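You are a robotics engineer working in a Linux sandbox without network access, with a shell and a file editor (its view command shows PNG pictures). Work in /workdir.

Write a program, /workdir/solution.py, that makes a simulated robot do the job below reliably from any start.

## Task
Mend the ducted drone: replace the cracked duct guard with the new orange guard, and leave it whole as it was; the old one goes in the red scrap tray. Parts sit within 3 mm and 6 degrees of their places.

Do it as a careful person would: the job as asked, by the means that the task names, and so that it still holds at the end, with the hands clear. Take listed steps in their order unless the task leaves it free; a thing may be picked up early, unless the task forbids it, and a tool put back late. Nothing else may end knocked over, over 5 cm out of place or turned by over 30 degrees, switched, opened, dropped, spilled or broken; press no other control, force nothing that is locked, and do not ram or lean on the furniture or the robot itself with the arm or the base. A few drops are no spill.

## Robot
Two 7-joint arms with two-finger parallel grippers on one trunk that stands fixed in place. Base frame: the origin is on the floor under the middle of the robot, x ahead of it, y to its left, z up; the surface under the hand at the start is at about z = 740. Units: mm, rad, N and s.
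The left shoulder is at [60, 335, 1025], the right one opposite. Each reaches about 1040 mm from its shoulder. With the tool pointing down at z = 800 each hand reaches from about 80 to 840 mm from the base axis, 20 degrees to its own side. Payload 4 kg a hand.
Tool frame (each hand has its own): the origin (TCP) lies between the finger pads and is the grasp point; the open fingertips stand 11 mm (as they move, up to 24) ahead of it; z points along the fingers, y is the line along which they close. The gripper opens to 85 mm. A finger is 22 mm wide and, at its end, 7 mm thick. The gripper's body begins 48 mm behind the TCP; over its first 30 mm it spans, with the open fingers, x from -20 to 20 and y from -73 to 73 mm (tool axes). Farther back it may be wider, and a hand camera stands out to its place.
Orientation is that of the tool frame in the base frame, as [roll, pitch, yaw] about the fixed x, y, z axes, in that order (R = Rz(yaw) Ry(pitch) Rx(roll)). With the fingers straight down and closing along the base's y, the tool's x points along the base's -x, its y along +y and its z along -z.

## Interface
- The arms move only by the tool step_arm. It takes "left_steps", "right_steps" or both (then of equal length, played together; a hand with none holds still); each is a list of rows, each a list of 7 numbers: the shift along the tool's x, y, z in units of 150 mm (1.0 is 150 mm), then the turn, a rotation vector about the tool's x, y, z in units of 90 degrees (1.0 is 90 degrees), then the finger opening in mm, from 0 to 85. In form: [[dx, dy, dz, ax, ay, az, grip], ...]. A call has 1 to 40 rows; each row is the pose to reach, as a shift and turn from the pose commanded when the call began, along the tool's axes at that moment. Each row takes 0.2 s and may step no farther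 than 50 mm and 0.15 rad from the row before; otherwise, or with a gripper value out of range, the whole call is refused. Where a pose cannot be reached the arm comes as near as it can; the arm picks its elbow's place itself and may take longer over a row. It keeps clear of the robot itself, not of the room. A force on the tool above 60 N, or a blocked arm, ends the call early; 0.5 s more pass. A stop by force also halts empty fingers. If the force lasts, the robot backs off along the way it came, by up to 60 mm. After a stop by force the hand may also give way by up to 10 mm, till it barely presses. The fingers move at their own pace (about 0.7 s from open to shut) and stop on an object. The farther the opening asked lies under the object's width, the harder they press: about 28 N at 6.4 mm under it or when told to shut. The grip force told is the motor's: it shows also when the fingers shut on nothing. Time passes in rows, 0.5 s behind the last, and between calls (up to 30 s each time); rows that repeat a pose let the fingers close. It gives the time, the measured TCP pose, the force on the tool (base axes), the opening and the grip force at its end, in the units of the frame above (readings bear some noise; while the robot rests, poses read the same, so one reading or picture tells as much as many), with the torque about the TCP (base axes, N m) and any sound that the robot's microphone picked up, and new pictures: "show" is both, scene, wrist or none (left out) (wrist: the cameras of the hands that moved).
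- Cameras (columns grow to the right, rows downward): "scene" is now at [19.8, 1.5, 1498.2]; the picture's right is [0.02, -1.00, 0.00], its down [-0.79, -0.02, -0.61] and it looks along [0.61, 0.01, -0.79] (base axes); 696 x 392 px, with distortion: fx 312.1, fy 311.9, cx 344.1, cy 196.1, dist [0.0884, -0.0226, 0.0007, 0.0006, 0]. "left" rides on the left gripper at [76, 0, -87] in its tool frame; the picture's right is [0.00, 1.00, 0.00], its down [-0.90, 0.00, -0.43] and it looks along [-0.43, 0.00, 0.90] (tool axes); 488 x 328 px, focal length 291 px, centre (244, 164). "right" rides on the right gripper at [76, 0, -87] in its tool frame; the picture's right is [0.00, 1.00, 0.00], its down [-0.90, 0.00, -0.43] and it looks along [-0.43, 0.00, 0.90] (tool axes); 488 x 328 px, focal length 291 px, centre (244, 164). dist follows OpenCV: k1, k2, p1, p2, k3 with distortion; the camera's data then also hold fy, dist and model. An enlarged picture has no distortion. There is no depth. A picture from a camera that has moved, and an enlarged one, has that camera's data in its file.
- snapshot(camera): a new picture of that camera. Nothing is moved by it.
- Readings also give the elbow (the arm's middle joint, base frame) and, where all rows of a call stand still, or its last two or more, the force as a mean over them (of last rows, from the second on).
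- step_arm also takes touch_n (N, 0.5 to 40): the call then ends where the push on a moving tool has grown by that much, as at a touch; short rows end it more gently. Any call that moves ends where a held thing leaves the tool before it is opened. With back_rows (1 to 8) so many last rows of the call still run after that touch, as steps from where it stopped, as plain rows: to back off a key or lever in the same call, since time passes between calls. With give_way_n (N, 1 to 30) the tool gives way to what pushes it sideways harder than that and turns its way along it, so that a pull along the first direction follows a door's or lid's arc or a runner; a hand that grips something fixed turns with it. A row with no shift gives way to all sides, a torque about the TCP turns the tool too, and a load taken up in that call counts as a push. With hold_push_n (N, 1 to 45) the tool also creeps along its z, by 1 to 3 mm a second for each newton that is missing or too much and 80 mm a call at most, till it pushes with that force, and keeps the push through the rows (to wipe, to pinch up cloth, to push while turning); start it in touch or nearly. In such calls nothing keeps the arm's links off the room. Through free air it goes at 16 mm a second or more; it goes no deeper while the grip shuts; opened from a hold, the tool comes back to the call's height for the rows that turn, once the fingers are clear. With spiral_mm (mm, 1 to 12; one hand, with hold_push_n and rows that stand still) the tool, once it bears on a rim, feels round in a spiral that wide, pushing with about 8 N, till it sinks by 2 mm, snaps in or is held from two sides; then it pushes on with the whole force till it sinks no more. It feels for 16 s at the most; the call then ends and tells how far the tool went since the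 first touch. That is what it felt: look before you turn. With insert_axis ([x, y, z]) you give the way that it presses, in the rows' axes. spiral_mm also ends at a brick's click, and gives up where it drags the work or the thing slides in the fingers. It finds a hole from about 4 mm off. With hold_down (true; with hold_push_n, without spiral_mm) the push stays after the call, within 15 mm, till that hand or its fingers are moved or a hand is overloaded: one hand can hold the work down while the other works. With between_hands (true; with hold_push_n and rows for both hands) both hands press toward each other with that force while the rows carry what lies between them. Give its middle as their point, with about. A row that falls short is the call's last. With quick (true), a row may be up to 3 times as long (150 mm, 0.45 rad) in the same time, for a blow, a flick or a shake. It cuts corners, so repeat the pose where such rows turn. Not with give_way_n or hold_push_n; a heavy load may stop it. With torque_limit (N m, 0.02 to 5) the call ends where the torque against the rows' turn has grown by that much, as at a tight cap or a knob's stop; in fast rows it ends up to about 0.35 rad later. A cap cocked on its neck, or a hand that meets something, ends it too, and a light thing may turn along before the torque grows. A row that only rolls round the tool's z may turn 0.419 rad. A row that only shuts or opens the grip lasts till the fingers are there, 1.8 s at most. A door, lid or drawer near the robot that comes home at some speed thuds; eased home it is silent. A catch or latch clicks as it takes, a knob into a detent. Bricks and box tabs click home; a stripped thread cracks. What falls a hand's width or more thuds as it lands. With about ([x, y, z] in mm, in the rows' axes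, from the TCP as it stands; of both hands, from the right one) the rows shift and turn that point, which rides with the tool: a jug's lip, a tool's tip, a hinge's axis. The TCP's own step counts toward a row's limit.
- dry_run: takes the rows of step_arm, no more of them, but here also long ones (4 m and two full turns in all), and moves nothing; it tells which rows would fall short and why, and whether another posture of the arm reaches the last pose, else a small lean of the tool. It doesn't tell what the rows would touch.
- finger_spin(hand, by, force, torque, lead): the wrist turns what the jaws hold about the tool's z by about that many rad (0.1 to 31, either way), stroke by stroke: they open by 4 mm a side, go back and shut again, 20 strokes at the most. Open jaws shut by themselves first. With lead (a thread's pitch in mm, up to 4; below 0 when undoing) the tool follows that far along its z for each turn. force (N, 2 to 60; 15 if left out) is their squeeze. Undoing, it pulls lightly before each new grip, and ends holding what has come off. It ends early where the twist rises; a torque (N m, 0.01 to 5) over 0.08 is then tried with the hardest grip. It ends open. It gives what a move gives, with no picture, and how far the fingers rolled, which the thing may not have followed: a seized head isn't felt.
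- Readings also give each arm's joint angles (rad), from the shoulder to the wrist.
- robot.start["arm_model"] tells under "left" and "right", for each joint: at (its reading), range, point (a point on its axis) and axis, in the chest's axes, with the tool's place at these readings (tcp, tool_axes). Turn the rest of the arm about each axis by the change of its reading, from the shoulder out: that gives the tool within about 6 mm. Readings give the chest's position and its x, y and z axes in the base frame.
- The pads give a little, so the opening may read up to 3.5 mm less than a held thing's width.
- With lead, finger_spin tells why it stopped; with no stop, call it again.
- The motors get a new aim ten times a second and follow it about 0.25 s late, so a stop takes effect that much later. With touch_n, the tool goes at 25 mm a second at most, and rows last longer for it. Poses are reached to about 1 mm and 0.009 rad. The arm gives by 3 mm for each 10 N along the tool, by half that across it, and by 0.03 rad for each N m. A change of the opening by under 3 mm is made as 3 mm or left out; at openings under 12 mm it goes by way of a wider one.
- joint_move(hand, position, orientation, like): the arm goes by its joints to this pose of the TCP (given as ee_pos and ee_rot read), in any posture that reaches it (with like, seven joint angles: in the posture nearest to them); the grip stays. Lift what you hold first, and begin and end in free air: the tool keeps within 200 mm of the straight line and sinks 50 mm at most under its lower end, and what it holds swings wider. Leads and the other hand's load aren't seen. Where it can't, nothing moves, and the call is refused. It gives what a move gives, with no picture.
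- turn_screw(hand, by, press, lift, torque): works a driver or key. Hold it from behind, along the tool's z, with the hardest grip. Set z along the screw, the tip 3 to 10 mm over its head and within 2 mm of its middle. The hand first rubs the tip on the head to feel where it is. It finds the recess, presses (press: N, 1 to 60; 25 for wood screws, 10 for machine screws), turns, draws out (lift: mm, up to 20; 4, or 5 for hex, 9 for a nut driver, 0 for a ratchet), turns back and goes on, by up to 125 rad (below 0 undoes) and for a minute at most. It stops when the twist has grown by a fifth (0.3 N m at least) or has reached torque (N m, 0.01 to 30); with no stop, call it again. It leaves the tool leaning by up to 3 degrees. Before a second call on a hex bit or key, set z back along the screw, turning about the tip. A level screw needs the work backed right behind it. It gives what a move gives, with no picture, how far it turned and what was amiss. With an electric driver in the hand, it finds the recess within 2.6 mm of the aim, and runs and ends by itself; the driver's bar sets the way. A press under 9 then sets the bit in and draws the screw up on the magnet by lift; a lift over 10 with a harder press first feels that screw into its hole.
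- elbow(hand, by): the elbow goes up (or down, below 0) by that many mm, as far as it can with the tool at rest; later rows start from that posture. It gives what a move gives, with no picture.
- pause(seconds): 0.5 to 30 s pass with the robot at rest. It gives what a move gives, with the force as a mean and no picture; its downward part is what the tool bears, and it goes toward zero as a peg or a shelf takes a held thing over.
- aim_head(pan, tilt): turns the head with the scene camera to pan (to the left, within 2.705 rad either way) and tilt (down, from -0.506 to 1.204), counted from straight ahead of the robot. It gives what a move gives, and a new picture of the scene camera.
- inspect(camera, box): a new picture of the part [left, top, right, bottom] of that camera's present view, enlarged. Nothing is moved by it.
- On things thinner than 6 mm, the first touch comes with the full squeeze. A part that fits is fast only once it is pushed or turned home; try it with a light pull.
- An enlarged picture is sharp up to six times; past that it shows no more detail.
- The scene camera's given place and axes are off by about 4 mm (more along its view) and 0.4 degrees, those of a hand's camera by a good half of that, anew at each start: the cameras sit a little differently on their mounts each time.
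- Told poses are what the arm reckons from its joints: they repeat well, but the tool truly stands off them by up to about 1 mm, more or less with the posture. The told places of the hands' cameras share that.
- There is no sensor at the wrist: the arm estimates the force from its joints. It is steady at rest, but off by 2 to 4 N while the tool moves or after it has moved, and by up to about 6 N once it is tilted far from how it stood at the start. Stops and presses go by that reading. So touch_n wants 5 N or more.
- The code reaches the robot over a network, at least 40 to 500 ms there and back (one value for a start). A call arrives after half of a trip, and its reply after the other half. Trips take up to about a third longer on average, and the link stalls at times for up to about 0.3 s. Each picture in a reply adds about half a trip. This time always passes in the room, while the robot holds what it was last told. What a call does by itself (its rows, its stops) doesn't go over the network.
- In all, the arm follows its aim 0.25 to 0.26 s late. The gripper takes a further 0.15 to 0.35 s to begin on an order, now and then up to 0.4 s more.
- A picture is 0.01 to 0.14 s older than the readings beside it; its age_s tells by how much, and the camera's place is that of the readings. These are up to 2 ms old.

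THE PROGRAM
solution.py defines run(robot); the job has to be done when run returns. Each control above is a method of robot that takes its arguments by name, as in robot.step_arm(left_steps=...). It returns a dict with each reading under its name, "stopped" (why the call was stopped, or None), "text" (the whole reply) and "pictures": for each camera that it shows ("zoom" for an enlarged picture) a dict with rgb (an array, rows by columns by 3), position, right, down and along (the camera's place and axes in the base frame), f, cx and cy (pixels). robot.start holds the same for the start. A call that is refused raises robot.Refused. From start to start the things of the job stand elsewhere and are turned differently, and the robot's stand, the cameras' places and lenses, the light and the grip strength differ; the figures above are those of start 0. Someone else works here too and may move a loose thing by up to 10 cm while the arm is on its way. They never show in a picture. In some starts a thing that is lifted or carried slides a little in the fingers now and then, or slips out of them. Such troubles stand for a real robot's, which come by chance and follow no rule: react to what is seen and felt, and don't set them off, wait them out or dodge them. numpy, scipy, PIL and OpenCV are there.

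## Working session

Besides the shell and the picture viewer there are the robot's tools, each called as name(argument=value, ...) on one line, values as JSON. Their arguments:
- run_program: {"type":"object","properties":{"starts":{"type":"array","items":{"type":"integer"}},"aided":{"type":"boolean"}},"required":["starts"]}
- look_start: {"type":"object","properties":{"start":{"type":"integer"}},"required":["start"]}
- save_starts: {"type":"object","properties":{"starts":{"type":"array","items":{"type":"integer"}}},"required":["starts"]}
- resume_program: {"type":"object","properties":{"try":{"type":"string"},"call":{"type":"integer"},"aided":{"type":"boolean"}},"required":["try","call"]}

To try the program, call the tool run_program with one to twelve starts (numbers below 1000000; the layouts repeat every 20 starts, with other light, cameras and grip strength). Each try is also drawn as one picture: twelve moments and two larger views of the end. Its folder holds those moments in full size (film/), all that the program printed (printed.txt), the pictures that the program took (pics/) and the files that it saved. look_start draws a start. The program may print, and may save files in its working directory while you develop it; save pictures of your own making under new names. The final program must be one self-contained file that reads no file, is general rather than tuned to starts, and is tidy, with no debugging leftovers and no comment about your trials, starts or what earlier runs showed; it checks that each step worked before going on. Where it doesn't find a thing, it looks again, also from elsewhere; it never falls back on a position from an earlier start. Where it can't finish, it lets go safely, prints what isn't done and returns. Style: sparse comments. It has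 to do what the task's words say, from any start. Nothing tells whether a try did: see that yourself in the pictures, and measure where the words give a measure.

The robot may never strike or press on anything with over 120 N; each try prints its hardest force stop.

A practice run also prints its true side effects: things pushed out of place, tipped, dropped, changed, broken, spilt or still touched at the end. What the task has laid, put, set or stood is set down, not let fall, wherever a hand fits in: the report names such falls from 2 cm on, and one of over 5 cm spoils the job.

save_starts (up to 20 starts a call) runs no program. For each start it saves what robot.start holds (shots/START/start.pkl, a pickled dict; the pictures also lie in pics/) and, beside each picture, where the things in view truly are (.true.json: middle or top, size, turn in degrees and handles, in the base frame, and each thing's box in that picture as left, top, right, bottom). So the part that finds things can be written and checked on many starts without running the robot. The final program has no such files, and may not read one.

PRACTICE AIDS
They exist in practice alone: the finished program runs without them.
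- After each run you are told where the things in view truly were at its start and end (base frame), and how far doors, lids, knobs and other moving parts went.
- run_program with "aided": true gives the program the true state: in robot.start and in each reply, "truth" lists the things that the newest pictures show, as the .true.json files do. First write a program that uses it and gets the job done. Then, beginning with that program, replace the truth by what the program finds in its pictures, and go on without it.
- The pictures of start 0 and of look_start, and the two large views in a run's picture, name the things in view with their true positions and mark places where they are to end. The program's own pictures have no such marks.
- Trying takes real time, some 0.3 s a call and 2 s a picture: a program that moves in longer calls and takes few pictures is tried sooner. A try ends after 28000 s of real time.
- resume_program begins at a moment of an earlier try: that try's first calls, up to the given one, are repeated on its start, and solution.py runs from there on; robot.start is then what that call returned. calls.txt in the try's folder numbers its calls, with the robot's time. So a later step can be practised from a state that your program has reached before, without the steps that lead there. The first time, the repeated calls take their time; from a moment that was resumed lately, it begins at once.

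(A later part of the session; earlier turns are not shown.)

```bash
cd /workdir && ls -la . dev dev/src && wc -l dev/src/*.py && cat dev/mk.sh dev/mkdrop.sh dev/drop.py
```

```text
.:
total 92
drwxr-xr-x  8 agent agent  4096 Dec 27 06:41 .
drwxr-xr-x 22 root  root   4096 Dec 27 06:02 ..
drwxr-xr-x  2 agent agent  4096 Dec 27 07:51 __pycache__
drwxr-xr-x  7 agent agent  4096 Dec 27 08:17 dev
drwxr-xr-x  2 agent agent  4096 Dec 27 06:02 pics
drwxr-xr-x 57 agent agent  4096 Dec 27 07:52 runs
drwxr-xr-x 22 agent agent  4096 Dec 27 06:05 shots
-rw-r--r--  1 agent agent 60922 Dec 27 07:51 solution.py
drwxr-xr-x  3 agent agent  4096 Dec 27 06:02 start0

dev:
total 84
drwxr-xr-x 7 agent agent 4096 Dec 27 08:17 .
drwxr-xr-x 8 agent agent 4096 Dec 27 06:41 ..
-rw-r--r-- 1 agent agent 2765 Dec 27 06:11 base.py
-rw-r--r-- 1 agent agent 1848 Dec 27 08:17 drop.py
-rw-r--r-- 1 agent agent  598 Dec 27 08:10 drops.py
-rw-r--r-- 1 agent agent  376 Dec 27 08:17 ed.py
-rw-r--r-- 1 agent agent 4775 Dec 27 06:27 geo.py
-rwxr-xr-x 1 agent agent  174 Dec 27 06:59 log.sh
-rwxr-xr-x 1 agent agent  369 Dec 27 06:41 mk.sh
-rwxr-xr-x 1 agent agent  185 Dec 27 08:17 mkdrop.sh
-rw-r--r-- 1 agent agent  590 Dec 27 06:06 mont.py
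-rw-r--r-- 1 agent agent  448 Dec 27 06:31 mv.py
-rw-r--r-- 1 agent agent 1872 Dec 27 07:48 replay.py
-rw-r--r-- 1 agent agent  589 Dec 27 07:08 slides.py
drwxr-xr-x 2 agent agent 4096 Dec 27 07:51 src
drwxr-xr-x 2 agent agent 4096 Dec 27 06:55 src_v1
drwxr-xr-x 2 agent agent 4096 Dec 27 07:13 src_v2
drwxr-xr-x 2 agent agent 4096 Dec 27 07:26 src_v3
drwxr-xr-x 2 agent agent 4096 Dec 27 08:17 src_v4
-rw-r--r-- 1 agent agent 1256 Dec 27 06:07 vis.py

dev/src:
total 88
drwxr-xr-x 2 agent agent  4096 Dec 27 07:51 .
drwxr-xr-x 7 agent agent  4096 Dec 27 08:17 ..
-rw-r--r-- 1 agent agent 26599 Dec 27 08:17 a_vision.py
-rw-r--r-- 1 agent agent  9384 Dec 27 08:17 b_arm.py
-rw-r--r-- 1 agent agent 28727 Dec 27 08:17 c_job.py
-rw-r--r-- 1 agent agent  4983 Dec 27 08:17 z_debug.py
  578 dev/src/a_vision.py
  196 dev/src/b_arm.py
  568 dev/src/c_job.py
   88 dev/src/z_debug.py
 1430 total
#!/bin/bash
# mk.sh        -> debug build;  mk.sh final -> clean build;  mk.sh x file -> debug build + experiment
cd /workdir
cat dev/src/a_vision.py dev/src/b_arm.py dev/src/c_job.py > solution.py
if [ "$1" != final ]; then cat dev/src/z_debug.py >> solution.py; fi
if [ "$1" = x ]; then cat $2 >> solution.py; fi
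python -m py_compile solution.py && wc -l solution.py
#!/bin/bash
# mkdrop.sh p pguard tumble [extra file]
(echo; echo "PROB, PGUARD, TUMBLE = $1, $2, $3"; cat /workdir/dev/drop.py $4) > /tmp/drop_x.py; /workdir/dev/mk.sh x /tmp/drop_x.py

# ---- drop injection
_DROP = dict(p=PROB, left={}, rng=None)
_travel = Arm.travel
def _drop_travel(s, goal, floor, grip=None, gently=False):
    if _DROP['rng'] is None: _DROP['rng'] = np.random.default_rng(int(abs(s.robot.start['left_ee_pos'][0] * 10 + s.robot.start['pictures']['scene']['f'] * 1000)))
    rng = _DROP['rng']; part = s.load; job = _JOB[0]
    if part and norm((goal - s.aim)[:2, 3]) > 100:
        key = (id(part), job.new in job.seated)
        if key not in _DROP['left']:
            _DROP['left'][key] = 1
            if rng.random() < (PGUARD if part.kind is GUARD else _DROP['p']):
                a, b = raised(s.aim, max(floor - s.aim[2, 3], 0)), raised(goal, floor - goal[2, 3])
                f = rng.uniform(0.02, 0.7)
                if gap(a, job.frame.pose) > gap(b, job.frame.pose): f = 1 - f
                if TUMBLE and part.kind.snaps:
                    x, y = job.frame.pose[:2, 3]
                    s.go(a, pose(x - 165, y + 0 * s.side, 850) @ DOWN, pace=25)
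                    s.go(pose(x - 165, y, 850, roll=-s.side * rng.uniform(65, 80), yaw=0) @ pose(yaw=rng.uniform(-60, 0)) @ DOWN, contact=True)
                else:
                    s.go(a, between(a, b, f), pace=25)
                g = s.grip; at = part.pose
                s.load = None
                s.go(grip=part.grip.width + 40 * TUMBLE + 8, wait=3, contact=True)
                if TUMBLE: s.go(s.aim @ pose(z=-40), wait=3, contact=True)
                s.go(grip=g, wait=3, contact=True)
                print('DROP', part.name, 'f=%.2f' % f, _r((inv(job.frame.pose) @ at)[:3, 3], 0))
                raise Trouble('drop ' + part.name)
    return _travel(s, goal, floor, grip, gently)
Arm.travel = _drop_travel
_JOB = []
_jinit = Job.__init__
def _drop_init(s, robot): _JOB.append(s); _jinit(s, robot)
Job.__init__ = _drop_init
```

```bash
cd /workdir && cat dev/src/a_vision.py
```

```text
"""Mend the ducted drone: swap its cracked duct guard for the new orange one.

Every thing is found by fitting the edges of its shape to the pictures.
Units are mm, N and degrees; poses are 4x4 matrices in the base frame.
"""
import copy
import itertools
from collections import namedtuple

import cv2
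import numpy as np
from numpy.linalg import inv, norm
from scipy.spatial.transform import Rotation

TABLE_Z = 740.0
BOARD_Z = 748.0
FRAME_Z = 781.0
TRAY_FLOOR = 4.0
DUCTS = [(-45, -45), (-45, 45), (45, -45), (45, 45)]
COLOURS = {
    "orange": (0.60, 0.31, 0.09),
    "red": (0.66, 0.18, 0.16),
    "green": (0.19, 0.55, 0.26),
    "blue": (0.14, 0.33, 0.53),
    "white": (0.33, 0.33, 0.34),
    "grey": (0.33, 0.33, 0.34),
}


# ---------------------------------------------------------------- poses

def poses(rows):
    """Poses from rows of x, y, z, roll, pitch, yaw."""
    rows = np.atleast_2d(np.asarray(rows, float))
    result = np.tile(np.eye(4), (len(rows), 1, 1))
    result[:, :3, :3] = Rotation.from_euler("xyz", rows[:, 3:], degrees=True).as_matrix()
    result[:, :3, 3] = rows[:, :3]
    return result


def pose(x=0, y=0, z=0, roll=0, pitch=0, yaw=0):
    return poses([x, y, z, roll, pitch, yaw])[0]


def apply(at, points):
    return np.asarray(points, float) @ at[:3, :3].T + at[:3, 3]


def raised(at, height):
    return pose(z=height) @ at


def yaw_of(at):
    return np.degrees(np.arctan2(at[1, 0], at[0, 0]))


def tilt_of(at):
    return np.degrees(np.arccos(np.clip(at[2, 2], -1, 1)))


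def level(at):
    return pose(*at[:3, 3], yaw=yaw_of(at))


def gap(a, b):
    return norm(a[:3, 3] - b[:3, 3])


def twist(a, b):
    return Rotation.from_matrix(a[:3, :3].T @ b[:3, :3]).as_rotvec()


def angle(a, b):
    return np.degrees(norm(twist(a, b)))


def between(a, b, share):
    result = pose(*(a[:3, 3] + share * (b[:3, 3] - a[:3, 3])))
    result[:3, :3] = (Rotation.from_matrix(a[:3, :3]) * Rotation.from_rotvec(share * twist(a, b))).as_matrix()
    return result


def wrap(turn, period):
    return (turn + period / 2) % period - period / 2


# ---------------------------------------------------------------- shapes

def sampled(corners):
    """Points about 1 mm apart along a polyline, each followed by its direction."""
    corners = np.asarray(corners, float)
    rows = []
    for a, b in zip(corners, corners[1:]):
        count = max(1, round(norm(b - a)))
        rows += [[*(a + (b - a) * (k + 0.5) / count), *((b - a) / norm(b - a))] for k in range(count)]
    return np.array(rows)


class Shape:
    """The creases and round sides of a thing, and the solids that may hide them.

    skin: points that have its colour; marks: points that have not. rests: the ways it may lie, roughly.
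    lookalikes: moves in its own frame that hardly change how it looks.
    """

    def __init__(self, colour=None, period=360, sure=0.45):
        self.colour, self.period, self.sure = colour, period, sure
        self.creases = np.zeros((0, 6))
        self.skin, self.marks = np.zeros((0, 3)), np.zeros((0, 3))
        self.rests, self.lookalikes = [np.eye(4)], []
        self.rods, self.tubes, self.boxes = [], [], []

    @property
    def radius(self):
        return norm(self.creases[:, :2], axis=1).max()

    def path(self, corners, at=np.eye(4)):
        self.creases = np.vstack([self.creases, sampled(apply(at, corners))])

    def ring(self, radius, z, at=np.eye(4)):
        angles = np.linspace(0, 2 * np.pi, round(2 * np.pi * radius) + 1)
        self.path(np.c_[radius * np.cos(angles), radius * np.sin(angles), np.full(len(angles), z)], at)

    def tube(self, inner, outer, low, high, at=np.eye(4)):
        self.tubes.append((inv(at), inner, outer, low, high))

    def rod(self, radius, low, high, at=np.eye(4), bore=0):
        self.rods.append((at, radius, low, high))
        self.tube(bore, radius, low, high, at)

    def box(self, low, high, at=np.eye(4)):
        self.boxes.append((inv(at), np.array(low, float), np.array(high, float)))

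    def lathe(self, profile, at=np.eye(4), bore=0):
        for radius, z in profile + ([(bore, profile[0][1]), (bore, profile[-1][1])] if bore else []):
            self.ring(radius, z, at)
        for (r0, z0), (r1, z1) in zip(profile, profile[1:]):
            if r0 == r1:
                self.rod(r0, z0, z1, at, bore)
            elif z1 > z0:
                self.tube(bore, min(r0, r1), z0, z1, at)

    def paint(self, points, at=np.eye(4)):
        self.skin = np.vstack([self.skin, apply(at, points)])

    def edges(self, eye):
        rows = [self.creases]
        for at, radius, low, high in self.rods:
            x, y, _ = apply(inv(at), eye)
            if np.hypot(x, y) > radius:
                for bearing in np.arctan2(y, x) + np.array([1, -1]) * np.arccos(radius / np.hypot(x, y)):
                    side = radius * np.cos(bearing), radius * np.sin(bearing)
                    rows.append(sampled(apply(at, [(*side, low), (*side, high)])))
        return np.vstack(rows)

    def hides(self, points, eye, slack=0.15):
        """Which of the points the eye cannot see."""
        hidden = np.zeros(len(points), bool)
        for to_local, inner, outer, low, high in self.tubes:
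            start = apply(to_local, points)
            ray = apply(to_local, eye) - start + 1e-9
            enter, leave = np.sort((np.array([[low + slack], [high - slack]]) - start[:, 2]) / ray[:, 2], axis=0)
            enter, leave = np.maximum(enter, 0), np.minimum(leave, 1)
            start, ray = start[:, :2], ray[:, :2]
            closest = np.clip(-(start * ray).sum(1) / (ray * ray).sum(1), enter, leave)
            first, nearest, last = (norm(start + ray * t[:, None], axis=1) for t in (enter, closest, leave))
            hidden |= (enter < leave) & (nearest < outer - slack) & (np.maximum(first, last) > inner + slack)
        for to_local, low, high in self.boxes:
            start = apply(to_local, points)
            ray = apply(to_local, eye) - start + 1e-9
            enter, leave = np.sort([(low + slack - start) / ray, (high - slack - start) / ray], axis=0)
            hidden |= np.maximum(enter.max(1), 0) < np.minimum(leave.min(1), 1)
        return hidden


def frame_shape():
    shape = Shape(period=90, sure=0.33)
    shape.lathe([(15, 0), (15, 18), (13.5, 20.1), (5, 20.1), (5, 26), (4, 27)])
    for x, y in DUCTS:
        at = pose(x, y, yaw=np.degrees(np.arctan2(-y, -x)))
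        shape.lathe([(8, 0), (8, 12.5), (6.6, 14)], at)
        shape.rod(1.2, 14, 19.5, at)
        shape.ring(13, 0, at)
        for side in (4.5, -4.5):
            shape.path([(14, side, 0), (36, side, 0)], at)
    return shape


def guard_shape(colour):
    shape = Shape(colour, period=90, sure=0.38)
    shape.ring(16.4, 20)
    shape.tube(16.4, 30, 17.5, 20)
    for x, y in DUCTS:
        at = pose(x, y, yaw=np.degrees(np.arctan2(-y, -x)))
        shape.lathe([(36.9, 0), (36.9, 24)], at, bore=33.9)
        shape.lathe([(12, 0), (12, 4)], at, bore=8.6)
        for spoke in (at, at @ pose(yaw=120), at @ pose(yaw=240)):
            shape.box((12, -1.6, 0), (34, 1.6, 3.6), spoke)
            shape.paint([(35.4, 0, 24), (-35.4, 0, 24)], spoke)
            for side in (1.6, -1.6):
                shape.path([(13, side, 3.6), (33, side, 3.6)], spoke)
    for web in poses([(0, 0, 0, 0, 0, yaw) for yaw in range(0, 360, 90)]):
        shape.box((20, -10, 17.5), (54, 10, 20), web)
        shape.paint([(x, 0, 20) for x in range(22, 52, 5)], web)
    return shape


def propeller_shape(colour):
    shape = Shape(colour, period=120)
    shape.lathe([(6, 0), (6, 14), (4, 16)])
    pitch = 1 if colour == "green" else -1
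    stations = [(5, 3.08, 1.88), (11.8, 5.5, 2.84), (21.6, 6.08, 2.3), (28.3, 4.45, 1.3), (31.7, 1.47, 0.35)]
    outline = [(r, side * width, 3 + side * pitch * rise)
               for side in (1, -1) for r, width, rise in stations[::side]]
    for blade in (pose(), pose(yaw=120), pose(yaw=240)):
        shape.path(outline, blade)
        shape.tube(0, 6, -0.3, 0.3, blade @ pose(17, 0, 3, roll=23 * pitch) @ np.diag([2.3, 1, 1, 1]))
        shape.paint([(r, 0, z) for r in (11, 15, 19, 23, 27) for z in (1.5, 4.5)], blade)
    shape.rests += [pose(roll=180), pose(roll=90), pose(pitch=90), pose(pitch=-90)]
    shape.lookalikes = [pose(z=6, roll=180)]
    return shape


def canopy_shape():
    """Its lens looks along -x."""
    shape = Shape("blue")
    shape.lathe([(23, 0), (23, 2.7)])
    shape.lathe([(6, 15), (6, 20.8)], pose(z=19, pitch=-90))
    for at, (a, b, length) in ((pose(z=18), (11, 11, 6)),
                               (pose(z=18, roll=90), (11, 6, 11)),
                               (pose(z=18, pitch=90), (6, 11, 11))):
        shape.box((-a, -b, -length - 4), (a, b, length + 4), at)
        for x, y in itertools.product((a, -a), (b, -b)):
            shape.rod(4, -length, length, at @ pose(x, y))
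    shape.paint([(x, y, 28) for x in (-8, 0, 8) for y in (-8, 0, 8)])
    for side in poses([(0, 0, 0, 0, 0, yaw) for yaw in range(0, 360, 90)]):
        shape.paint([(15, 9, 18), (15, -9, 18), (20, 0, 2.7), (14, 14, 0)], side)
    shape.marks = np.array([(-20.8, 0, 19)] + [(-18, 6 * np.cos(turn), 19 + 6 * np.sin(turn)) for turn in range(6)])
    shape.rests += [pose(roll=180), pose(roll=108), pose(roll=-108), pose(pitch=108), pose(pitch=-108)]
    shape.lookalikes = [pose(yaw=90), pose(yaw=180), pose(yaw=270)]
    return shape


class TrayShape(Shape):
    """Only its outline counts: the foot of each wall that faces the eye, the rim of the others."""

    def __init__(self):
        super().__init__("red", period=90, sure=0.6)
        self.walls = poses([(0, 0, 0, 0, 0, yaw) for yaw in range(0, 360, 90)])
        for wall in self.walls:
            self.box((103, -106, 0), (107.7, 106, 21.3), wall)
            self.path([(107.7, -98, 21.3), (107.7, 98, 21.3)], wall)
            self.paint([(94, y, 5) for y in range(-90, 91, 30)], wall)

    def edges(self, eye):
        heights = [1 if apply(inv(wall), eye)[0] > 107.7 else 21.3 for wall in self.walls]
        return np.vstack([sampled(apply(wall, [(107.7, -98, z), (107.7, 98, z)]))
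                          for wall, z in zip(self.walls, heights)])


def fingertip(opening):
    """How far the fingertips stand ahead of the TCP."""
    return np.interp(opening, (12, 26, 50, 60, 70, 85), (24.2, 23.7, 20.7, 18.6, 15.9, 10.5))


def gripper_shape(opening):
    """In the tool frame; the creases are those of the pads' faces toward the camera."""
    shape = Shape()
    tip, face = fingertip(opening), opening / 2 + 0.1
    for side in (np.eye(4), np.diag([1.0, -1, 1, 1])):
        shape.path([(11, face + 6.6, tip - 10), (11, face + 6.6, tip - 35)], side)
        shape.path([(11, face + 1.6, tip - 6), (11, face + 1.6, tip - 35)], side)
        shape.path([(11, face + 0.7, tip - 2.2), (11, face + 6.1, tip - 2.2)], side)
        shape.path([(11, face + 2.1, tip - 36.2), (11, face + 5.1, tip - 36.2)], side)
        shape.box((-11, face, tip - 38), (11, face + 6.6, tip - 1), side)
        shape.box((-9, face + 5, tip - 45), (9, face + 15, tip - 8), side)
        shape.box((-13, face + 1, tip - 90), (13, 75, tip - 41), side)
    return shape


def hand_shape(opening):
    shape = gripper_shape(opening)
    shape.box((-40, -73, -200), (40, 73, -66))
    shape.box((40, -25, -130), (100, 25, -70))
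    return shape


def fronts(shape):
    """Points all over the front faces of a shape's boxes."""
    return np.vstack([apply(inv(to_local), [(x, y, high[2]) for x in np.linspace(low[0], high[0], 5)
                                            for y in np.linspace(low[1], high[1], 4 + int((high - low)[1] / 15))])
                      for to_local, low, high in shape.boxes])


class Body:
    def __init__(self, name, shape, at):
        self.name, self.shape, self.pose = name, shape, at
        self.fallen = False

    def turn_near(self, yaw):
        """Takes, of the poses that look alike, the one whose yaw is nearest to this."""
        now = yaw_of(self.pose)
        self.pose = self.pose @ pose(yaw=yaw + wrap(now - yaw, self.shape.period) - now)


# ---------------------------------------------------------------- pictures

def camera_of(picture):
    camera = pose(*picture["position"])
    axes = np.array([picture[key] for key in ("right", "down", "along")]).T
    camera[:3, :3] = Rotation.from_matrix(axes).as_matrix()
    return camera


def lookup(image, uv, method=cv2.INTER_LINEAR):
    return cv2.remap(image, np.asarray(uv, np.float32), None, method)


class View:
    def __init__(self, picture, mount=np.eye(4)):
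        camera = camera_of(picture) @ mount
        self.eye, self.to_camera = camera[:3, 3], inv(camera)
        self.focal = picture["f"]
        self.centre = np.array([picture["cx"], picture["cy"]]) - 0.5
        self.rgb = cv2.GaussianBlur(picture["rgb"].astype(np.float32), (0, 0), 1.0)
        self.trace((self.rgb + 8) ** 0.6)

    def trace(self, tone):
        gx, gy = cv2.Scharr(tone, -1, 1, 0) / 32, cv2.Scharr(tone, -1, 0, 1) / 32
        xx, xy, yy = (gx * gx).sum(2), (gx * gy).sum(2), (gy * gy).sum(2)
        # Edge direction as a doubled angle, so that it ignores which side is the brighter.
        self.slopes = np.dstack([xx - yy, 2 * xy, xx + yy])
        self.grain = max(0.12 ** 2, 6 * np.percentile(xx + yy, 30))
        self.directions = self.slopes[..., :2] / (self.slopes[..., 2:] + 2 * self.grain)

    def reds(self):
        """The same view with no edges but those between red and other colours."""
        share = np.clip(self.rgb[..., 0] / (self.rgb.sum(2) + 10), 0.47, 0.53)
        view = copy.copy(self)
        view.trace(cv2.GaussianBlur(np.dstack([60 * share] * 3), (0, 0), 1.5))
        return view

    def scale(self, point):
        return self.focal / apply(self.to_camera, point)[2]

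    def project(self, points):
        local = apply(self.to_camera, points)
        return local[..., :2] / np.maximum(local[..., 2:], 1) * self.focal + self.centre

    def covers(self, points):
        uv = self.project(points)
        return ((uv > 3) & (uv < np.array(self.rgb.shape[1::-1]) - 4)).all(-1)

    def sees(self, points, placed):
        seen = self.covers(points)
        for shape, at in placed:
            back = inv(at)
            seen[seen] = ~shape.hides(apply(back, points[seen]), apply(back, self.eye))
        return seen

    def outline(self, group, others, most):
        """The visible edge points of the placed shapes and their directions."""
        rows = []
        for shape, at in group:
            edges = shape.edges(apply(inv(at), self.eye))
            rows.append(np.c_[apply(at, edges[:, :3]), edges[:, 3:] @ at[:3, :3].T])
        rows = np.vstack(rows)
        rows = rows[self.covers(rows[:, :3])]
        rows = rows[::len(rows) // (2 * most) + 1]
        rows = rows[self.sees(rows[:, :3], group + others)]
        return rows[:, :3], rows[:, 3:]

    def scores(self, points, directions, moves, blur):
        """How well the edges run along those of the picture after each move."""
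        field = cv2.GaussianBlur(self.directions, (0, 0), max(blur, 0.5))
        points = np.c_[points, np.ones(len(points))].T.astype(np.float32)
        directions = directions.T.astype(np.float32)
        result = []
        for k in range(0, len(moves), 1000):
            seen = (self.to_camera @ moves[k:k + 1000]).astype(np.float32)
            x, y, z = (seen[:, axis] @ points for axis in range(3))
            dx, dy, dz = (seen[:, axis, :3] @ directions for axis in range(3))
            x, y = x / z, y / z
            dx, dy = dx - x * dz, dy - y * dz
            found = lookup(field, np.dstack([x * self.focal + self.centre[0], y * self.focal + self.centre[1]]))
            along = (found[..., 0] * (dy * dy - dx * dx) - found[..., 1] * 2 * dx * dy) / (dx * dx + dy * dy + 1e-9)
            result.append(along.mean(1))
        return np.concatenate(result)

    def snap(self, points, directions, reach):
        """For each point: the edge's normal in the picture, the way to the nearest such edge, its weight."""
        uv = self.project(points)
        along = self.project(points + 0.1 * directions) - uv
        normals = along[:, ::-1] * (-1, 1) / (norm(along, axis=1)[:, None] + 1e-9)
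        steps = np.arange(-np.ceil(reach) - 1, np.ceil(reach) + 1.1, 0.5)
        found = lookup(self.slopes, uv[:, None] + steps[:, None] * normals[:, None], cv2.INTER_CUBIC)
        nx, ny = normals.T[:, :, None]
        across = found[..., 0] * (nx * nx - ny * ny) + found[..., 1] * 2 * nx * ny
        power = np.sqrt(np.maximum(across + found[..., 2], 0) / 2)
        left, middle, right = power[:, :-2], power[:, 1:-1], power[:, 2:]
        weight = np.where((middle > left) & (middle >= right) & (across > 0.6 * found[..., 2])[:, 1:-1],
                          middle ** 2 / (middle ** 2 + self.grain), 0)
        best = (weight * middle ** 0.25 * np.exp(-(steps[1:-1] / reach) ** 2)).argmax(1)
        left, middle, right, weight = (a[np.arange(len(best)), best] for a in (left, middle, right, weight))
        offsets = steps[best + 1] + 0.25 * (left - right) / np.minimum(left - 2 * middle + right, -1e-9)
        return normals, np.where(weight > 0, offsets, 0), weight

    def has_colour(self, colour):
        chroma = (self.rgb + 1) / (self.rgb + 1).sum(2, keepdims=True)
        apart = {name: norm(chroma - np.float32(shares), axis=2) for name, shares in COLOURS.items()}
        return np.float32(apart[colour] <= np.min(list(apart.values()), axis=0))

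    def colour_share(self, shape, at, others):
        """The share of the visible skin and marks that look as they should."""
        points = apply(at, np.vstack([shape.skin, shape.marks]))
        seen = self.sees(points, [(shape, at)] + others)
        right = lookup(self.has_colour(shape.colour), self.project(points)[None])[0].round()
        right[len(shape.skin):] = 1 - right[len(shape.skin):]
        return right[seen].mean() if seen.sum() > 2 else 0.6

    def tints(self, colour, points, moves, blur):
        """How much of the colour, and of its shade, the points have after each move."""
        shade = self.rgb.mean(2) / np.percentile(self.rgb, 70)
        shade = {"white": 2 * shade - 0.6, "grey": 1.8 - 2 * shade}.get(colour, 1)
        field = cv2.GaussianBlur(self.has_colour(colour) * np.float32(np.clip(shade, 0, 1)), (0, 0), blur)
        chunks = np.array_split(moves, len(moves) // 5000 + 1)
        return np.concatenate([lookup(field, self.project(points @ chunk[:, :3, :3].transpose(0, 2, 1)
                                                          + chunk[:, None, :3, 3])).mean(1) for chunk in chunks])


class Match:
    """A rigid move of some bodies, given in the axes of a pivot, that lays their edges on the pictures'."""

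    def __init__(self, views, bodies, others, pivot):
        self.views, self.bodies, self.pivot = views, bodies, pivot
        self.others = [(body.shape, body.pose) for body in others if body not in bodies]
        self.scale = views[0].scale(pivot[:3, 3])
        self.step, self.quality = np.zeros(6), 0.0

    def moves(self, steps):
        return self.pivot @ poses(steps) @ inv(self.pivot)

    def placed(self, step):
        move = self.moves(step)[0]
        return [(body.shape, move @ body.pose) for body in self.bodies]

    def search(self, span, sigma, guesses=1):
        """Tries steps within span, then refines the best ones against a prior of spread sigma."""
        for step in self.scan(np.array(span, float), guesses):
            self.weigh(*self.refine(step, np.array(sigma, float)))
        return self

    def weigh(self, step, quality):
        if quality > self.quality + 0.01 and not self.on_twin(step):
            self.step, self.quality = step, quality

    def on_twin(self, step):
        """Whether the step lays the body on another that looks like it."""
        shape, at = self.placed(step)[0]
        spot = self.views[0].project(at[:3, 3])
        return any(norm(self.views[0].project(place[:3, 3]) - spot) < 12 * self.scale for other, place in self.others
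                   if shape.colour and other.colour == shape.colour)

    def scan(self, span, guesses):
        view = self.views[0]
        points, directions = view.outline(self.placed(np.zeros(6)), self.others if guesses == 1 else [], 160)
        if len(points) < 12:
            return []
        lever = np.sqrt(np.mean(norm(points - self.pivot[:3, 3], axis=1) ** 2))
        unit = np.repeat([1, np.degrees(1 / lever)], 3)
        finest = max(0.5, 1.2 / self.scale)
        cell = finest
        while np.prod(2 * np.ceil(span / unit / cell) + 1) > 20000 * guesses:
            cell *= 1.1

        def ranked(middle, counts, cell):
            axes = [np.arange(-n, n + 1) for n in counts]
            steps = middle + np.stack(np.meshgrid(*axes), -1).reshape(-1, 6) * unit * cell
            return steps[np.argsort(-view.scores(points, directions, self.moves(steps), 0.45 * cell * self.scale))]

        rest, found = ranked(np.zeros(6), np.ceil(span / unit / cell), cell), []
        while len(rest) and len(found) < guesses:
            step, size = rest[0], cell
            rest = rest[np.abs((rest - step) / unit).max(1) > 3.5 * cell]
            while size > finest:
                size /= 2
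                step = ranked(step, 2 * (span > 0), size)[0]
            found.append(step)
        return found

    def refine(self, step, sigma):
        for reach in (1.5, 1.0, 0.7, 0.5):
            group, slopes, errors, weights = self.placed(step), [], [], []
            nudges = self.moves(step + 0.01 * np.eye(6)) @ inv(self.moves(step)[0])
            for view in self.views:
                points, directions = view.outline(group, self.others, 500)
                if len(points) < 12:
                    return step, 0.0
                scale = view.scale(points.mean(0))
                normals, offsets, weight = view.snap(points, directions, max(reach * scale, 1.2 + reach))
                shifts = np.array([view.project(apply(nudge, points)) for nudge in nudges]) - view.project(points)
                noise = np.hypot(0.4, 0.1 * scale)
                slopes.append((shifts * normals).sum(2).T / 0.01 / noise)
                errors.append(offsets / noise)
                weights.append(weight)
            slopes, errors, weights = np.vstack(slopes), np.concatenate(errors), np.concatenate(weights)
            change = np.zeros(6)
            for _ in range(6):
                trust = weights / (1 + ((errors - slopes @ change) / (1 + 2 * reach)) ** 2) ** 2
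                # Neighbouring points share their errors, so each counts for less than one.
                weighted = 0.2 * slopes.T * trust
                change = np.linalg.solve(weighted @ slopes + np.diag(sigma ** -2), weighted @ errors - step / sigma ** 2)
            step = step + change
        quality = np.mean(weights * (np.abs(errors - slopes @ change) < 1.8))
        painted = [(shape, at) for shape, at in group if shape.colour]
        if painted and self.views[0].colour_share(*painted[0], self.others + group) < 0.4:
            quality = 0.0
        return step, quality

    def accept(self):
        if self.quality < self.bodies[0].shape.sure:
            return False
        for body, (_, at) in zip(self.bodies, self.placed(self.step)):
            body.pose = at
        return True


class FreeMatch(Match):
    """A match of one part that may lie at any slant."""

    def scan(self, span, guesses):
        """Random steps, of which the best breed ever closer ones."""
        random = np.random.default_rng(0)
        (shape, at), = self.placed(np.zeros(6))
        outlines = [view.outline([(shape, at)], [], 80) for view in self.views]
        if min(len(points) for points, _ in outlines) < 12:
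            return []
        shifts = np.concatenate([[view.project(apply(move, points)) - view.project(points)
                                  for move in self.moves(np.diag(span / 2))]
                                 for view, (points, _) in zip(self.views, outlines)], axis=1)
        unit = span / 2 / norm(shifts, axis=2).mean(1) * self.scale
        cell = max(1.5, (np.prod(np.maximum(2 * span / unit, 12)) / 10000 / guesses) ** (1 / 6))
        steps = random.uniform(-span, span, (10000 * guesses, 6))
        for size, kept in zip(cell * np.array([1, 0.7, 0.5, 0.35, 0.25, 0.2]), (40, 20, 10, 5, 2, 1)):
            moves, blur = self.moves(steps), 0.45 * size * self.scale
            score = sum(view.scores(*outline, moves, blur) + 0.4 * view.tints(shape.colour, apply(at, shape.skin), moves, blur)
                        for view, outline in zip(self.views, outlines))
            steps = steps[np.argsort(-score)]
            firsts = np.unique(np.round(steps / unit / cell / 3), axis=0, return_index=True)[1]
            best = steps[np.sort(firsts)[:kept * guesses]]
            brood = np.repeat(best, 1000 // kept, axis=0)
            steps = np.vstack([best, np.clip(brood + random.normal(0, 0.7 * size * unit, brood.shape), -span, span)])
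        return best

    def weigh(self, step, quality):
        """A pose counts for less where its colours are off, or where it is mostly hidden or under the table."""
        (shape, at), = placed = self.placed(step)
        if quality > self.quality:
            share = np.mean([view.colour_share(shape, at, self.others) for view in self.views])
            points, _ = self.views[0].outline(placed, [], 200)
            in_sight = np.mean([view.sees(points, self.others).mean() for view in self.views])
            sunk = TABLE_Z - apply(at, shape.creases[:, :3])[:, 2].min()
            super().weigh(step, quality * (0.4 + 0.6 * share) * min(in_sight / 0.7, 1) * (sunk < 12))


def any_pose(views, part, others, middle, span, guesses):
    """The best match of a part that may lie any way up, its middle within span of a place."""
    def match(at, pivot):
        return FreeMatch(views, [Body(part.name, part.shape, at)], others, pivot)

    shape, pivot, free = part.shape, pose(*middle), [99] * 6
    centred = pose(z=-part.kind.top / 2)
    tries = [match(pivot @ rest @ centred, pivot).search((*span, 42, 42, shape.period / 2 if k < 2 else 180), free, guesses)
             for k, rest in enumerate(shape.rests)]
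    best = max(tries, key=lambda match: match.quality)
    found = best.placed(best.step)[0][1]
    tries = [match(found @ move, found).search((2, 2, 2, 5, 5, 5), free) for move in shape.lookalikes]
    return max([best] + tries, key=lambda match: match.quality)
```

```bash
cd /workdir && cat dev/src/b_arm.py dev/src/z_debug.py
```

```text
class Camera:
    def __init__(self, robot, name, picture):
        self.robot, self.name, self.lens = robot, name, picture
        self.pose, self.mount = camera_of(picture), np.eye(4)

    def picture(self, at, radius):
        """A new picture, enlarged to a level square round a place."""
        corners = at[:3, 3] + [(x, y, z) for x in (radius, -radius) for y in (radius, -radius) for z in (0, 20)]
        local = apply(inv(self.pose), corners)
        uv = local[:, :2] / np.maximum(local[:, 2:], 20) * self.lens["f"] + (self.lens["cx"], self.lens["cy"])
        size = np.array(self.lens["rgb"].shape[1::-1])
        low, high = np.clip([uv.min(0), uv.max(0)], 0, size)
        half = size * np.clip(((high - low) / size).max(), 1 / 5, 1) / 2
        middle = np.clip((low + high) / 2, half, size - half)
        box = [int(round(v)) for v in (*(middle - half), *(middle + half))]
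        return self.robot.inspect(camera=self.name, box=box)["pictures"]["zoom"]

    def shift(self, by):
        self.mount = inv(self.pose) @ pose(*by) @ self.pose @ self.mount

    def view(self, at, radius):
        return View(self.picture(at, radius), self.mount)


# ---------------------------------------------------------------- arms

DOWN = pose(roll=180, yaw=180)
WRIST = (0, 0, -310)
WRIST_REACH = 700
ELBOW_UP = [0, 0.15, 0, 1.6, 0, 1.4, 2.4]


class Trouble(Exception):
    """A step did not work."""


class OutOfReach(Trouble):
    pass


class Arm:
    def __init__(self, robot, name):
        self.robot, self.name = robot, name
        self.side = 1 if name == "left" else -1
        self.shoulder = np.array([60, 335 * self.side, 1025])
        self.handy_yaw = 30 * self.side
        self.home = pose(400, 380 * self.side, 1000, yaw=self.handy_yaw) @ DOWN
        self.camera = Camera(robot, name, robot.start["pictures"][name])
        self.camera_seat = inv(self.told_pose(robot.start)) @ self.camera.pose
        self.dither = np.random.default_rng(0)
        self.load, self.hold, self.heard = None, None, ""
        self.read(robot.start)
        self.aim, self.landings, self.grip = self.hand, 1, min(self.opening, 85.0)

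    def told_pose(self, reply):
        return pose(*reply[self.name + "_ee_pos"], *np.degrees(reply[self.name + "_ee_rot"]))

    def read(self, reply):
        self.hand = self.told_pose(reply)
        self.camera.pose = self.hand @ self.camera_seat
        self.opening = reply[self.name + "_opening"]
        self.force = np.array(reply[self.name + "_wrist_force"])
        self.elbow = np.array(reply[self.name + "_elbow"])
        self.heard += "".join(line for line in reply["text"].splitlines() if line.startswith("heard"))
        if self.load:
            self.load.pose = self.hand @ self.hold

    @property
    def fingers(self):
        return Body("fingers", gripper_shape(self.opening), self.hand)

    def stretch(self, hand):
        return norm(apply(hand, WRIST) - self.shoulder)

    def carrying(self, at):
        """The hand's pose that brings its load to a pose."""
        return at @ inv(self.hold)

    def prefer(self, at):
        """Of the load's poses that look alike, counts the one as its own that is handiest to bring there."""
        holds = [self.hold @ pose(yaw=turn) for turn in range(0, 360, self.load.shape.period)]
        self.hold = min(holds, key=lambda hold: angle(at @ inv(hold), self.home))
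        self.load.pose = self.hand @ self.hold

    def go(self, *goals, grip=None, pace=40.0, wait=0, contact=False, **options):
        """Moves straight through the goals, pace mm a row. False if a touch stopped it."""
        self.grip = self.grip if grip is None else grip
        track = [self.aim]
        for goal in goals or [self.aim]:
            start = track[-1]
            drop = start[2, 3] - goal[2, 3]
            count = int(max(gap(start, goal) / pace, drop / 15, angle(start, goal) / 7)) + 1
            track += [between(start, goal, (k + 1) / count) for k in range(count)] + [goal]
        track = track[1:-1] + track[-1:] * wait
        for first in range(0, len(track), 40):
            chunk = track[first:first + 40]
            rows = [[*(inv(self.aim) @ at)[:3, 3] / 150, *twist(self.aim, at) / (np.pi / 2), self.grip] for at in chunk]
            reply = self.robot.step_arm(**{self.name + "_steps": np.array(rows).tolist()}, **options)
            self.read(reply)
            self.aim = chunk[-1]
            if reply["stopped"]:
                self.aim, self.landings = self.hand, 1
                if "as was asked" in reply["stopped"] or "spiral_mm" in options:
                    return False
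                if self.load and "left the tool" in reply["stopped"]:
                    lost, self.load = self.load, None
                    raise Trouble(f"the {lost.name} slipped out of the fingers")
                raise Trouble(f"the {self.name} arm was stopped: {reply['stopped']}")
        if not contact:
            if norm(self.force) > 14:
                self.aim = self.hand
                raise Trouble(f"the {self.name} hand has met something")
            if gap(self.aim, self.hand) > 12 or angle(self.aim, self.hand) > 8:
                self.aim = self.hand
                raise OutOfReach(f"the {self.name} arm does not reach far enough")
            # Rows count from the commanded pose, round which the hand lands with some scatter.
            self.landings = 1 if gap(self.aim, self.hand) > 2 else min(self.landings + 1, 6)
            self.aim = between(self.aim, self.hand, 1 / self.landings)
        return True

    def settle(self, goal, within):
        """Goes to the goal, and again with a slight lean till the fingertips land that near to their place."""
        tip = pose(z=fingertip(self.opening) + 5)
        self.go(goal, pace=15)
        for _ in range(6):
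            error = (self.hand @ tip - goal @ tip)[:3, 3]
            if norm(error[:2]) < within and abs(error[2]) < 1.5 * within:
                return
            self.go(goal @ tip @ pose(0, 0, 0, *self.dither.uniform(-0.15, 0.15, 2)) @ inv(tip))
        if gap(self.hand, goal) > 2.5:
            raise Trouble(f"the {self.name} hand does not reach its place")

    def press(self, force, **options):
        """Pushes straight down with a steady force, then eases off."""
        self.go(wait=6, contact=True, hold_push_n=force, insert_axis=(-self.aim[2, :3]).tolist(), **options)
        for _ in range(3):
            if self.force[2] > 4.5:
                self.go(raised(self.aim, 0.55 * (self.force[2] - 2)), pace=4, contact=True)
        self.aim, self.landings = self.hand, 1

    def lift(self):
        """Lifts the load a little, slowly. If something heavy comes along, it is lowered again."""
        start = self.aim
        self.go(raised(start, 8), pace=0.7, contact=True)
        if self.force[2] < -8:
            self.go(start, pace=0.7, contact=True)
            return False
        self.go(raised(start, 22), pace=4, contact=True)
        return True

    def travel(self, goal, floor, grip=None, gently=False):
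        """Rises to the height floor, crosses over and comes down; if gently, it stops there at a touch."""
        above = raised(goal, max(floor - goal[2, 3], 0))
        stops = [] if gently else [goal]
        if norm((goal - self.aim)[:2, 3]) > 20 or angle(self.aim, goal) > 8 or gently:
            stops = ([raised(self.aim, floor - self.aim[2, 3])] * int(self.aim[2, 3] < floor)
                     + [above] * int(gently or goal[2, 3] < floor) + stops)
        try:
            self.go(*stops, grip=grip, pace=25 if self.load else 40)
        except OutOfReach:
            self.swing(raised(above, 60), floor + 60)
            self.go(stops[-1], pace=25)
        if gently and not self.go(goal, pace=5, touch_n=8):
            raise Trouble(f"the {self.name} hand has met something")
        if self.side * self.elbow[1] > 450:
            # Keeps the elbow over the table, away from what stands beside it.
            self.read(self.robot.elbow(hand=self.name, by=150))

    def swing(self, goal, floor):
        """Rises to the height floor and goes on by the joints, to a posture with the elbow up."""
        if self.hand[2, 3] < floor:
            self.go(raised(self.aim, floor - self.aim[2, 3]), contact=True)
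        euler = Rotation.from_matrix(goal[:3, :3]).as_euler("xyz")
        try:
            self.read(self.robot.joint_move(hand=self.name, position=goal[:3, 3].tolist(),
                                            orientation=euler.tolist(), like=ELBOW_UP))
            self.aim, self.landings = self.hand, 1
        except self.robot.Refused:
            self.go(goal)

    def rest(self):
        self.swing(self.home, 930)

    def calibrate(self):
        """Corrects the camera's place by where it sees the finger pads."""
        for opening in (50, 26, 70):
            self.go(grip=opening, wait=4)
            picture = self.camera.picture(self.hand @ pose(z=15), opening / 2 + 20)
            match = Match([View(picture)], [self.fingers], [], self.hand)
            if match.search((7, 7, 7, 0, 0, 0), (4, 4, 4, 0.01, 0.01, 0.01), guesses=3).quality > 0.6:
                camera = camera_of(picture)
                self.camera.mount = inv(camera) @ inv(match.moves(match.step)[0]) @ camera
                return
        raise Trouble(f"the {self.name} camera does not show its fingers")


# ======== DEV ONLY ========
import time as _time, pickle as _pickle
_N = [0]
_print = print
_LOG = []
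def print(*a):
    if not _LOG: _LOG.append(open('log.txt', 'w'))
    _print(*a, file=_LOG[0], flush=True)
    if str(a[0]).startswith(('Not ', 'The ')): _print(str(a[0])[:90])
_TRUTH = {}
def _r(a, n=1): return np.round(np.asarray(a, float), n).tolist()
def _p(T): return _r(T[:3, 3], 2) + _r([yaw_of(T), tilt_of(T)], 2)
class _Spy:
    def __init__(s, r): s.r = r; s.start = r.start; s.Refused = r.Refused; s.n = 0
    def __getattr__(s, k):
        f = getattr(s.r, k)
        def g(**kw):
            o = f(**kw); s.n += 1
            extra = [l for l in o['text'].split('\n') if l.startswith('heard') or 'reach' in l or 'short' in l or 'spiral' in l or 'felt' in l]
            if k in ('step_arm', 'elbow', 'joint_move', 'pause'):
                for n in ('left', 'right'):
                    if n + '_steps' in kw or kw.get('hand') == n:
                        print(f"#{s.n} t={o['time']} {k[:5]} {n[0]} rows={len(kw.get(n + '_steps', []))} p={o[n + '_ee_pos']} F={o[n + '_wrist_force']} op={o[n + '_opening']} gf={o[n + '_gripper_force']} el={_r(o[n + '_elbow'], 0)} j7={o[n + '_joint angles'][6]}", (o['stopped'] or '')[:130], *[e[:160] for e in extra])
            elif extra: print(f'#{s.n}', k, extra)
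            if 'spiral_mm' in kw: print('SPIRAL', [l for l in o['text'].split('\n') if ':' not in l[:22] or 'touch' in l])
            if k == 'inspect':
                _TRUTH['now'] = o.get('truth') or []
                _TRUTH['call'] = s.n
            return o
        return g
_REC = []
_vinit = View.__init__
def _dbg_vinit(s, picture, mount=np.eye(4), *a, **k):
    _vinit(s, picture, mount, *a, **k); s.rec = ({k: v for k, v in picture.items() if k != 'rgb'}, mount)
View.__init__ = _dbg_vinit
_minit = Match.__init__
def _dbg_minit(s, views, bodies, others, pivot):
    _minit(s, views, bodies, others, pivot)
    s.rec = [(b.name, b.pose.copy(), 2 * (b.shape.boxes[0][1][1] - .1) if b.name == 'fingers' else 0) for b in others if b not in bodies]
Match.__init__ = _dbg_minit
_search = Match.search
def _dbg_search(s, span, sigma, guesses=1):
    _REC.append(dict(n=_N[0] + 1, views=[v.rec for v in s.views], free=isinstance(s, FreeMatch), bodies=[(b.name, b.pose.copy()) for b in s.bodies], others=s.rec, pivot=s.pivot, span=span, sigma=sigma, guesses=guesses, truth=_TRUTH.get('now', [])))
    t = _time.time(); _search(s, span, sigma, guesses); _N[0] += 1
    _REC[-1].update(q=s.quality, step=s.step)
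    placed = s.placed(s.step); b = s.bodies[0]; tr = ''
    c = placed[0][1][:3, 3]
    near = [x for x in _TRUTH.get('now', []) if 'centre' in x and b.name.split()[-1] in x['name'] and b.name.split()[0] in x['name']]
    if near:
        x = min(near, key=lambda x: norm(np.array(x['centre'][:2]) - c[:2])); tr = f"TRUE {x['centre'][:2]} z={x['foot_top_z'][0]} yaw={x['yaw']} tilt={x['tilt']}"
    print(f"   m{_N[0]} @{_TRUTH.get('call')} {b.name}+{len(s.bodies) - 1} q={s.quality:.2f} {_p(placed[0][1])} step={_r(s.step, 2)} {tr} ({_time.time() - t:.1f}s)")
    ims = []
    for v in s.views:
        im = np.clip(v.rgb, 0, 255).astype(np.uint8).copy()
        P, D = v.outline(placed, s.others, 500)
        for u in v.project(P): cv2.circle(im, tuple(int(round(a * 16)) for a in u), 10, (255, 0, 255), -1, cv2.LINE_AA, 4)
        cv2.putText(im, f'm{_N[0]} {b.name} {s.quality:.2f}', (4, 16), 0, .55, (255, 255, 0), 1); ims.append(im)
    cv2.imwrite(f'm{_N[0]:03d}.jpg', np.hstack(ims)[:, :, ::-1], [cv2.IMWRITE_JPEG_QUALITY, 85])
    return s
Match.search = _dbg_search
def _trace(cls, name):
    f = getattr(cls, name)
    def g(s, *a, **k):
        print('==', name, *[getattr(x, 'name', '') for x in a])
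        try: return f(s, *a, **k)
        except Trouble as e:
            print('!! Trouble in', name, ':', e); raise
    setattr(cls, name, g)
for _n in _TRACED if '_TRACED' in globals() else ('pick', 'park', 'scrap', 'fit', 'search', 'peer', 'pick_fallen', 'hand_over', 'set_down', 'put_aside', 'view_from_above', 'unseated', 'scrapped'):
    if hasattr(Job, _n): _trace(Job, _n)
_choose = Job.choose_grip
def _dbg_choose(s, arm, part):
    h = _choose(s, arm, part); at = part.pose @ h
    print('   grip', 'edge' if part.grip is part.kind.edge else 'main', _p(at @ DOWN), 'part', _p(part.pose)); return h
Job.choose_grip = _dbg_choose
_recover = Job.recover
def _dbg_recover(s, part):
    arm = s.nearer_arm()
    o = s.robot.snapshot(camera='scene'); o = dict(truth=(o.get('truth') or []) + (s.robot.snapshot(camera=arm.name).get('truth') or []))
    print('== recover', part.name, [(x['centre'], x['foot_top_z'], x['yaw'], x['tilt']) for x in o.get('truth') or [] if 'centre' in x and part.name.split()[-1] in x['name'] and part.name.split()[0] in x['name']])
    return _recover(s, part)
Job.recover = _dbg_recover
_run = run
def run(robot):
    try: _run(_Spy(robot))
    finally: _pickle.dump(_REC, open('rec.pkl', 'wb'))
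```

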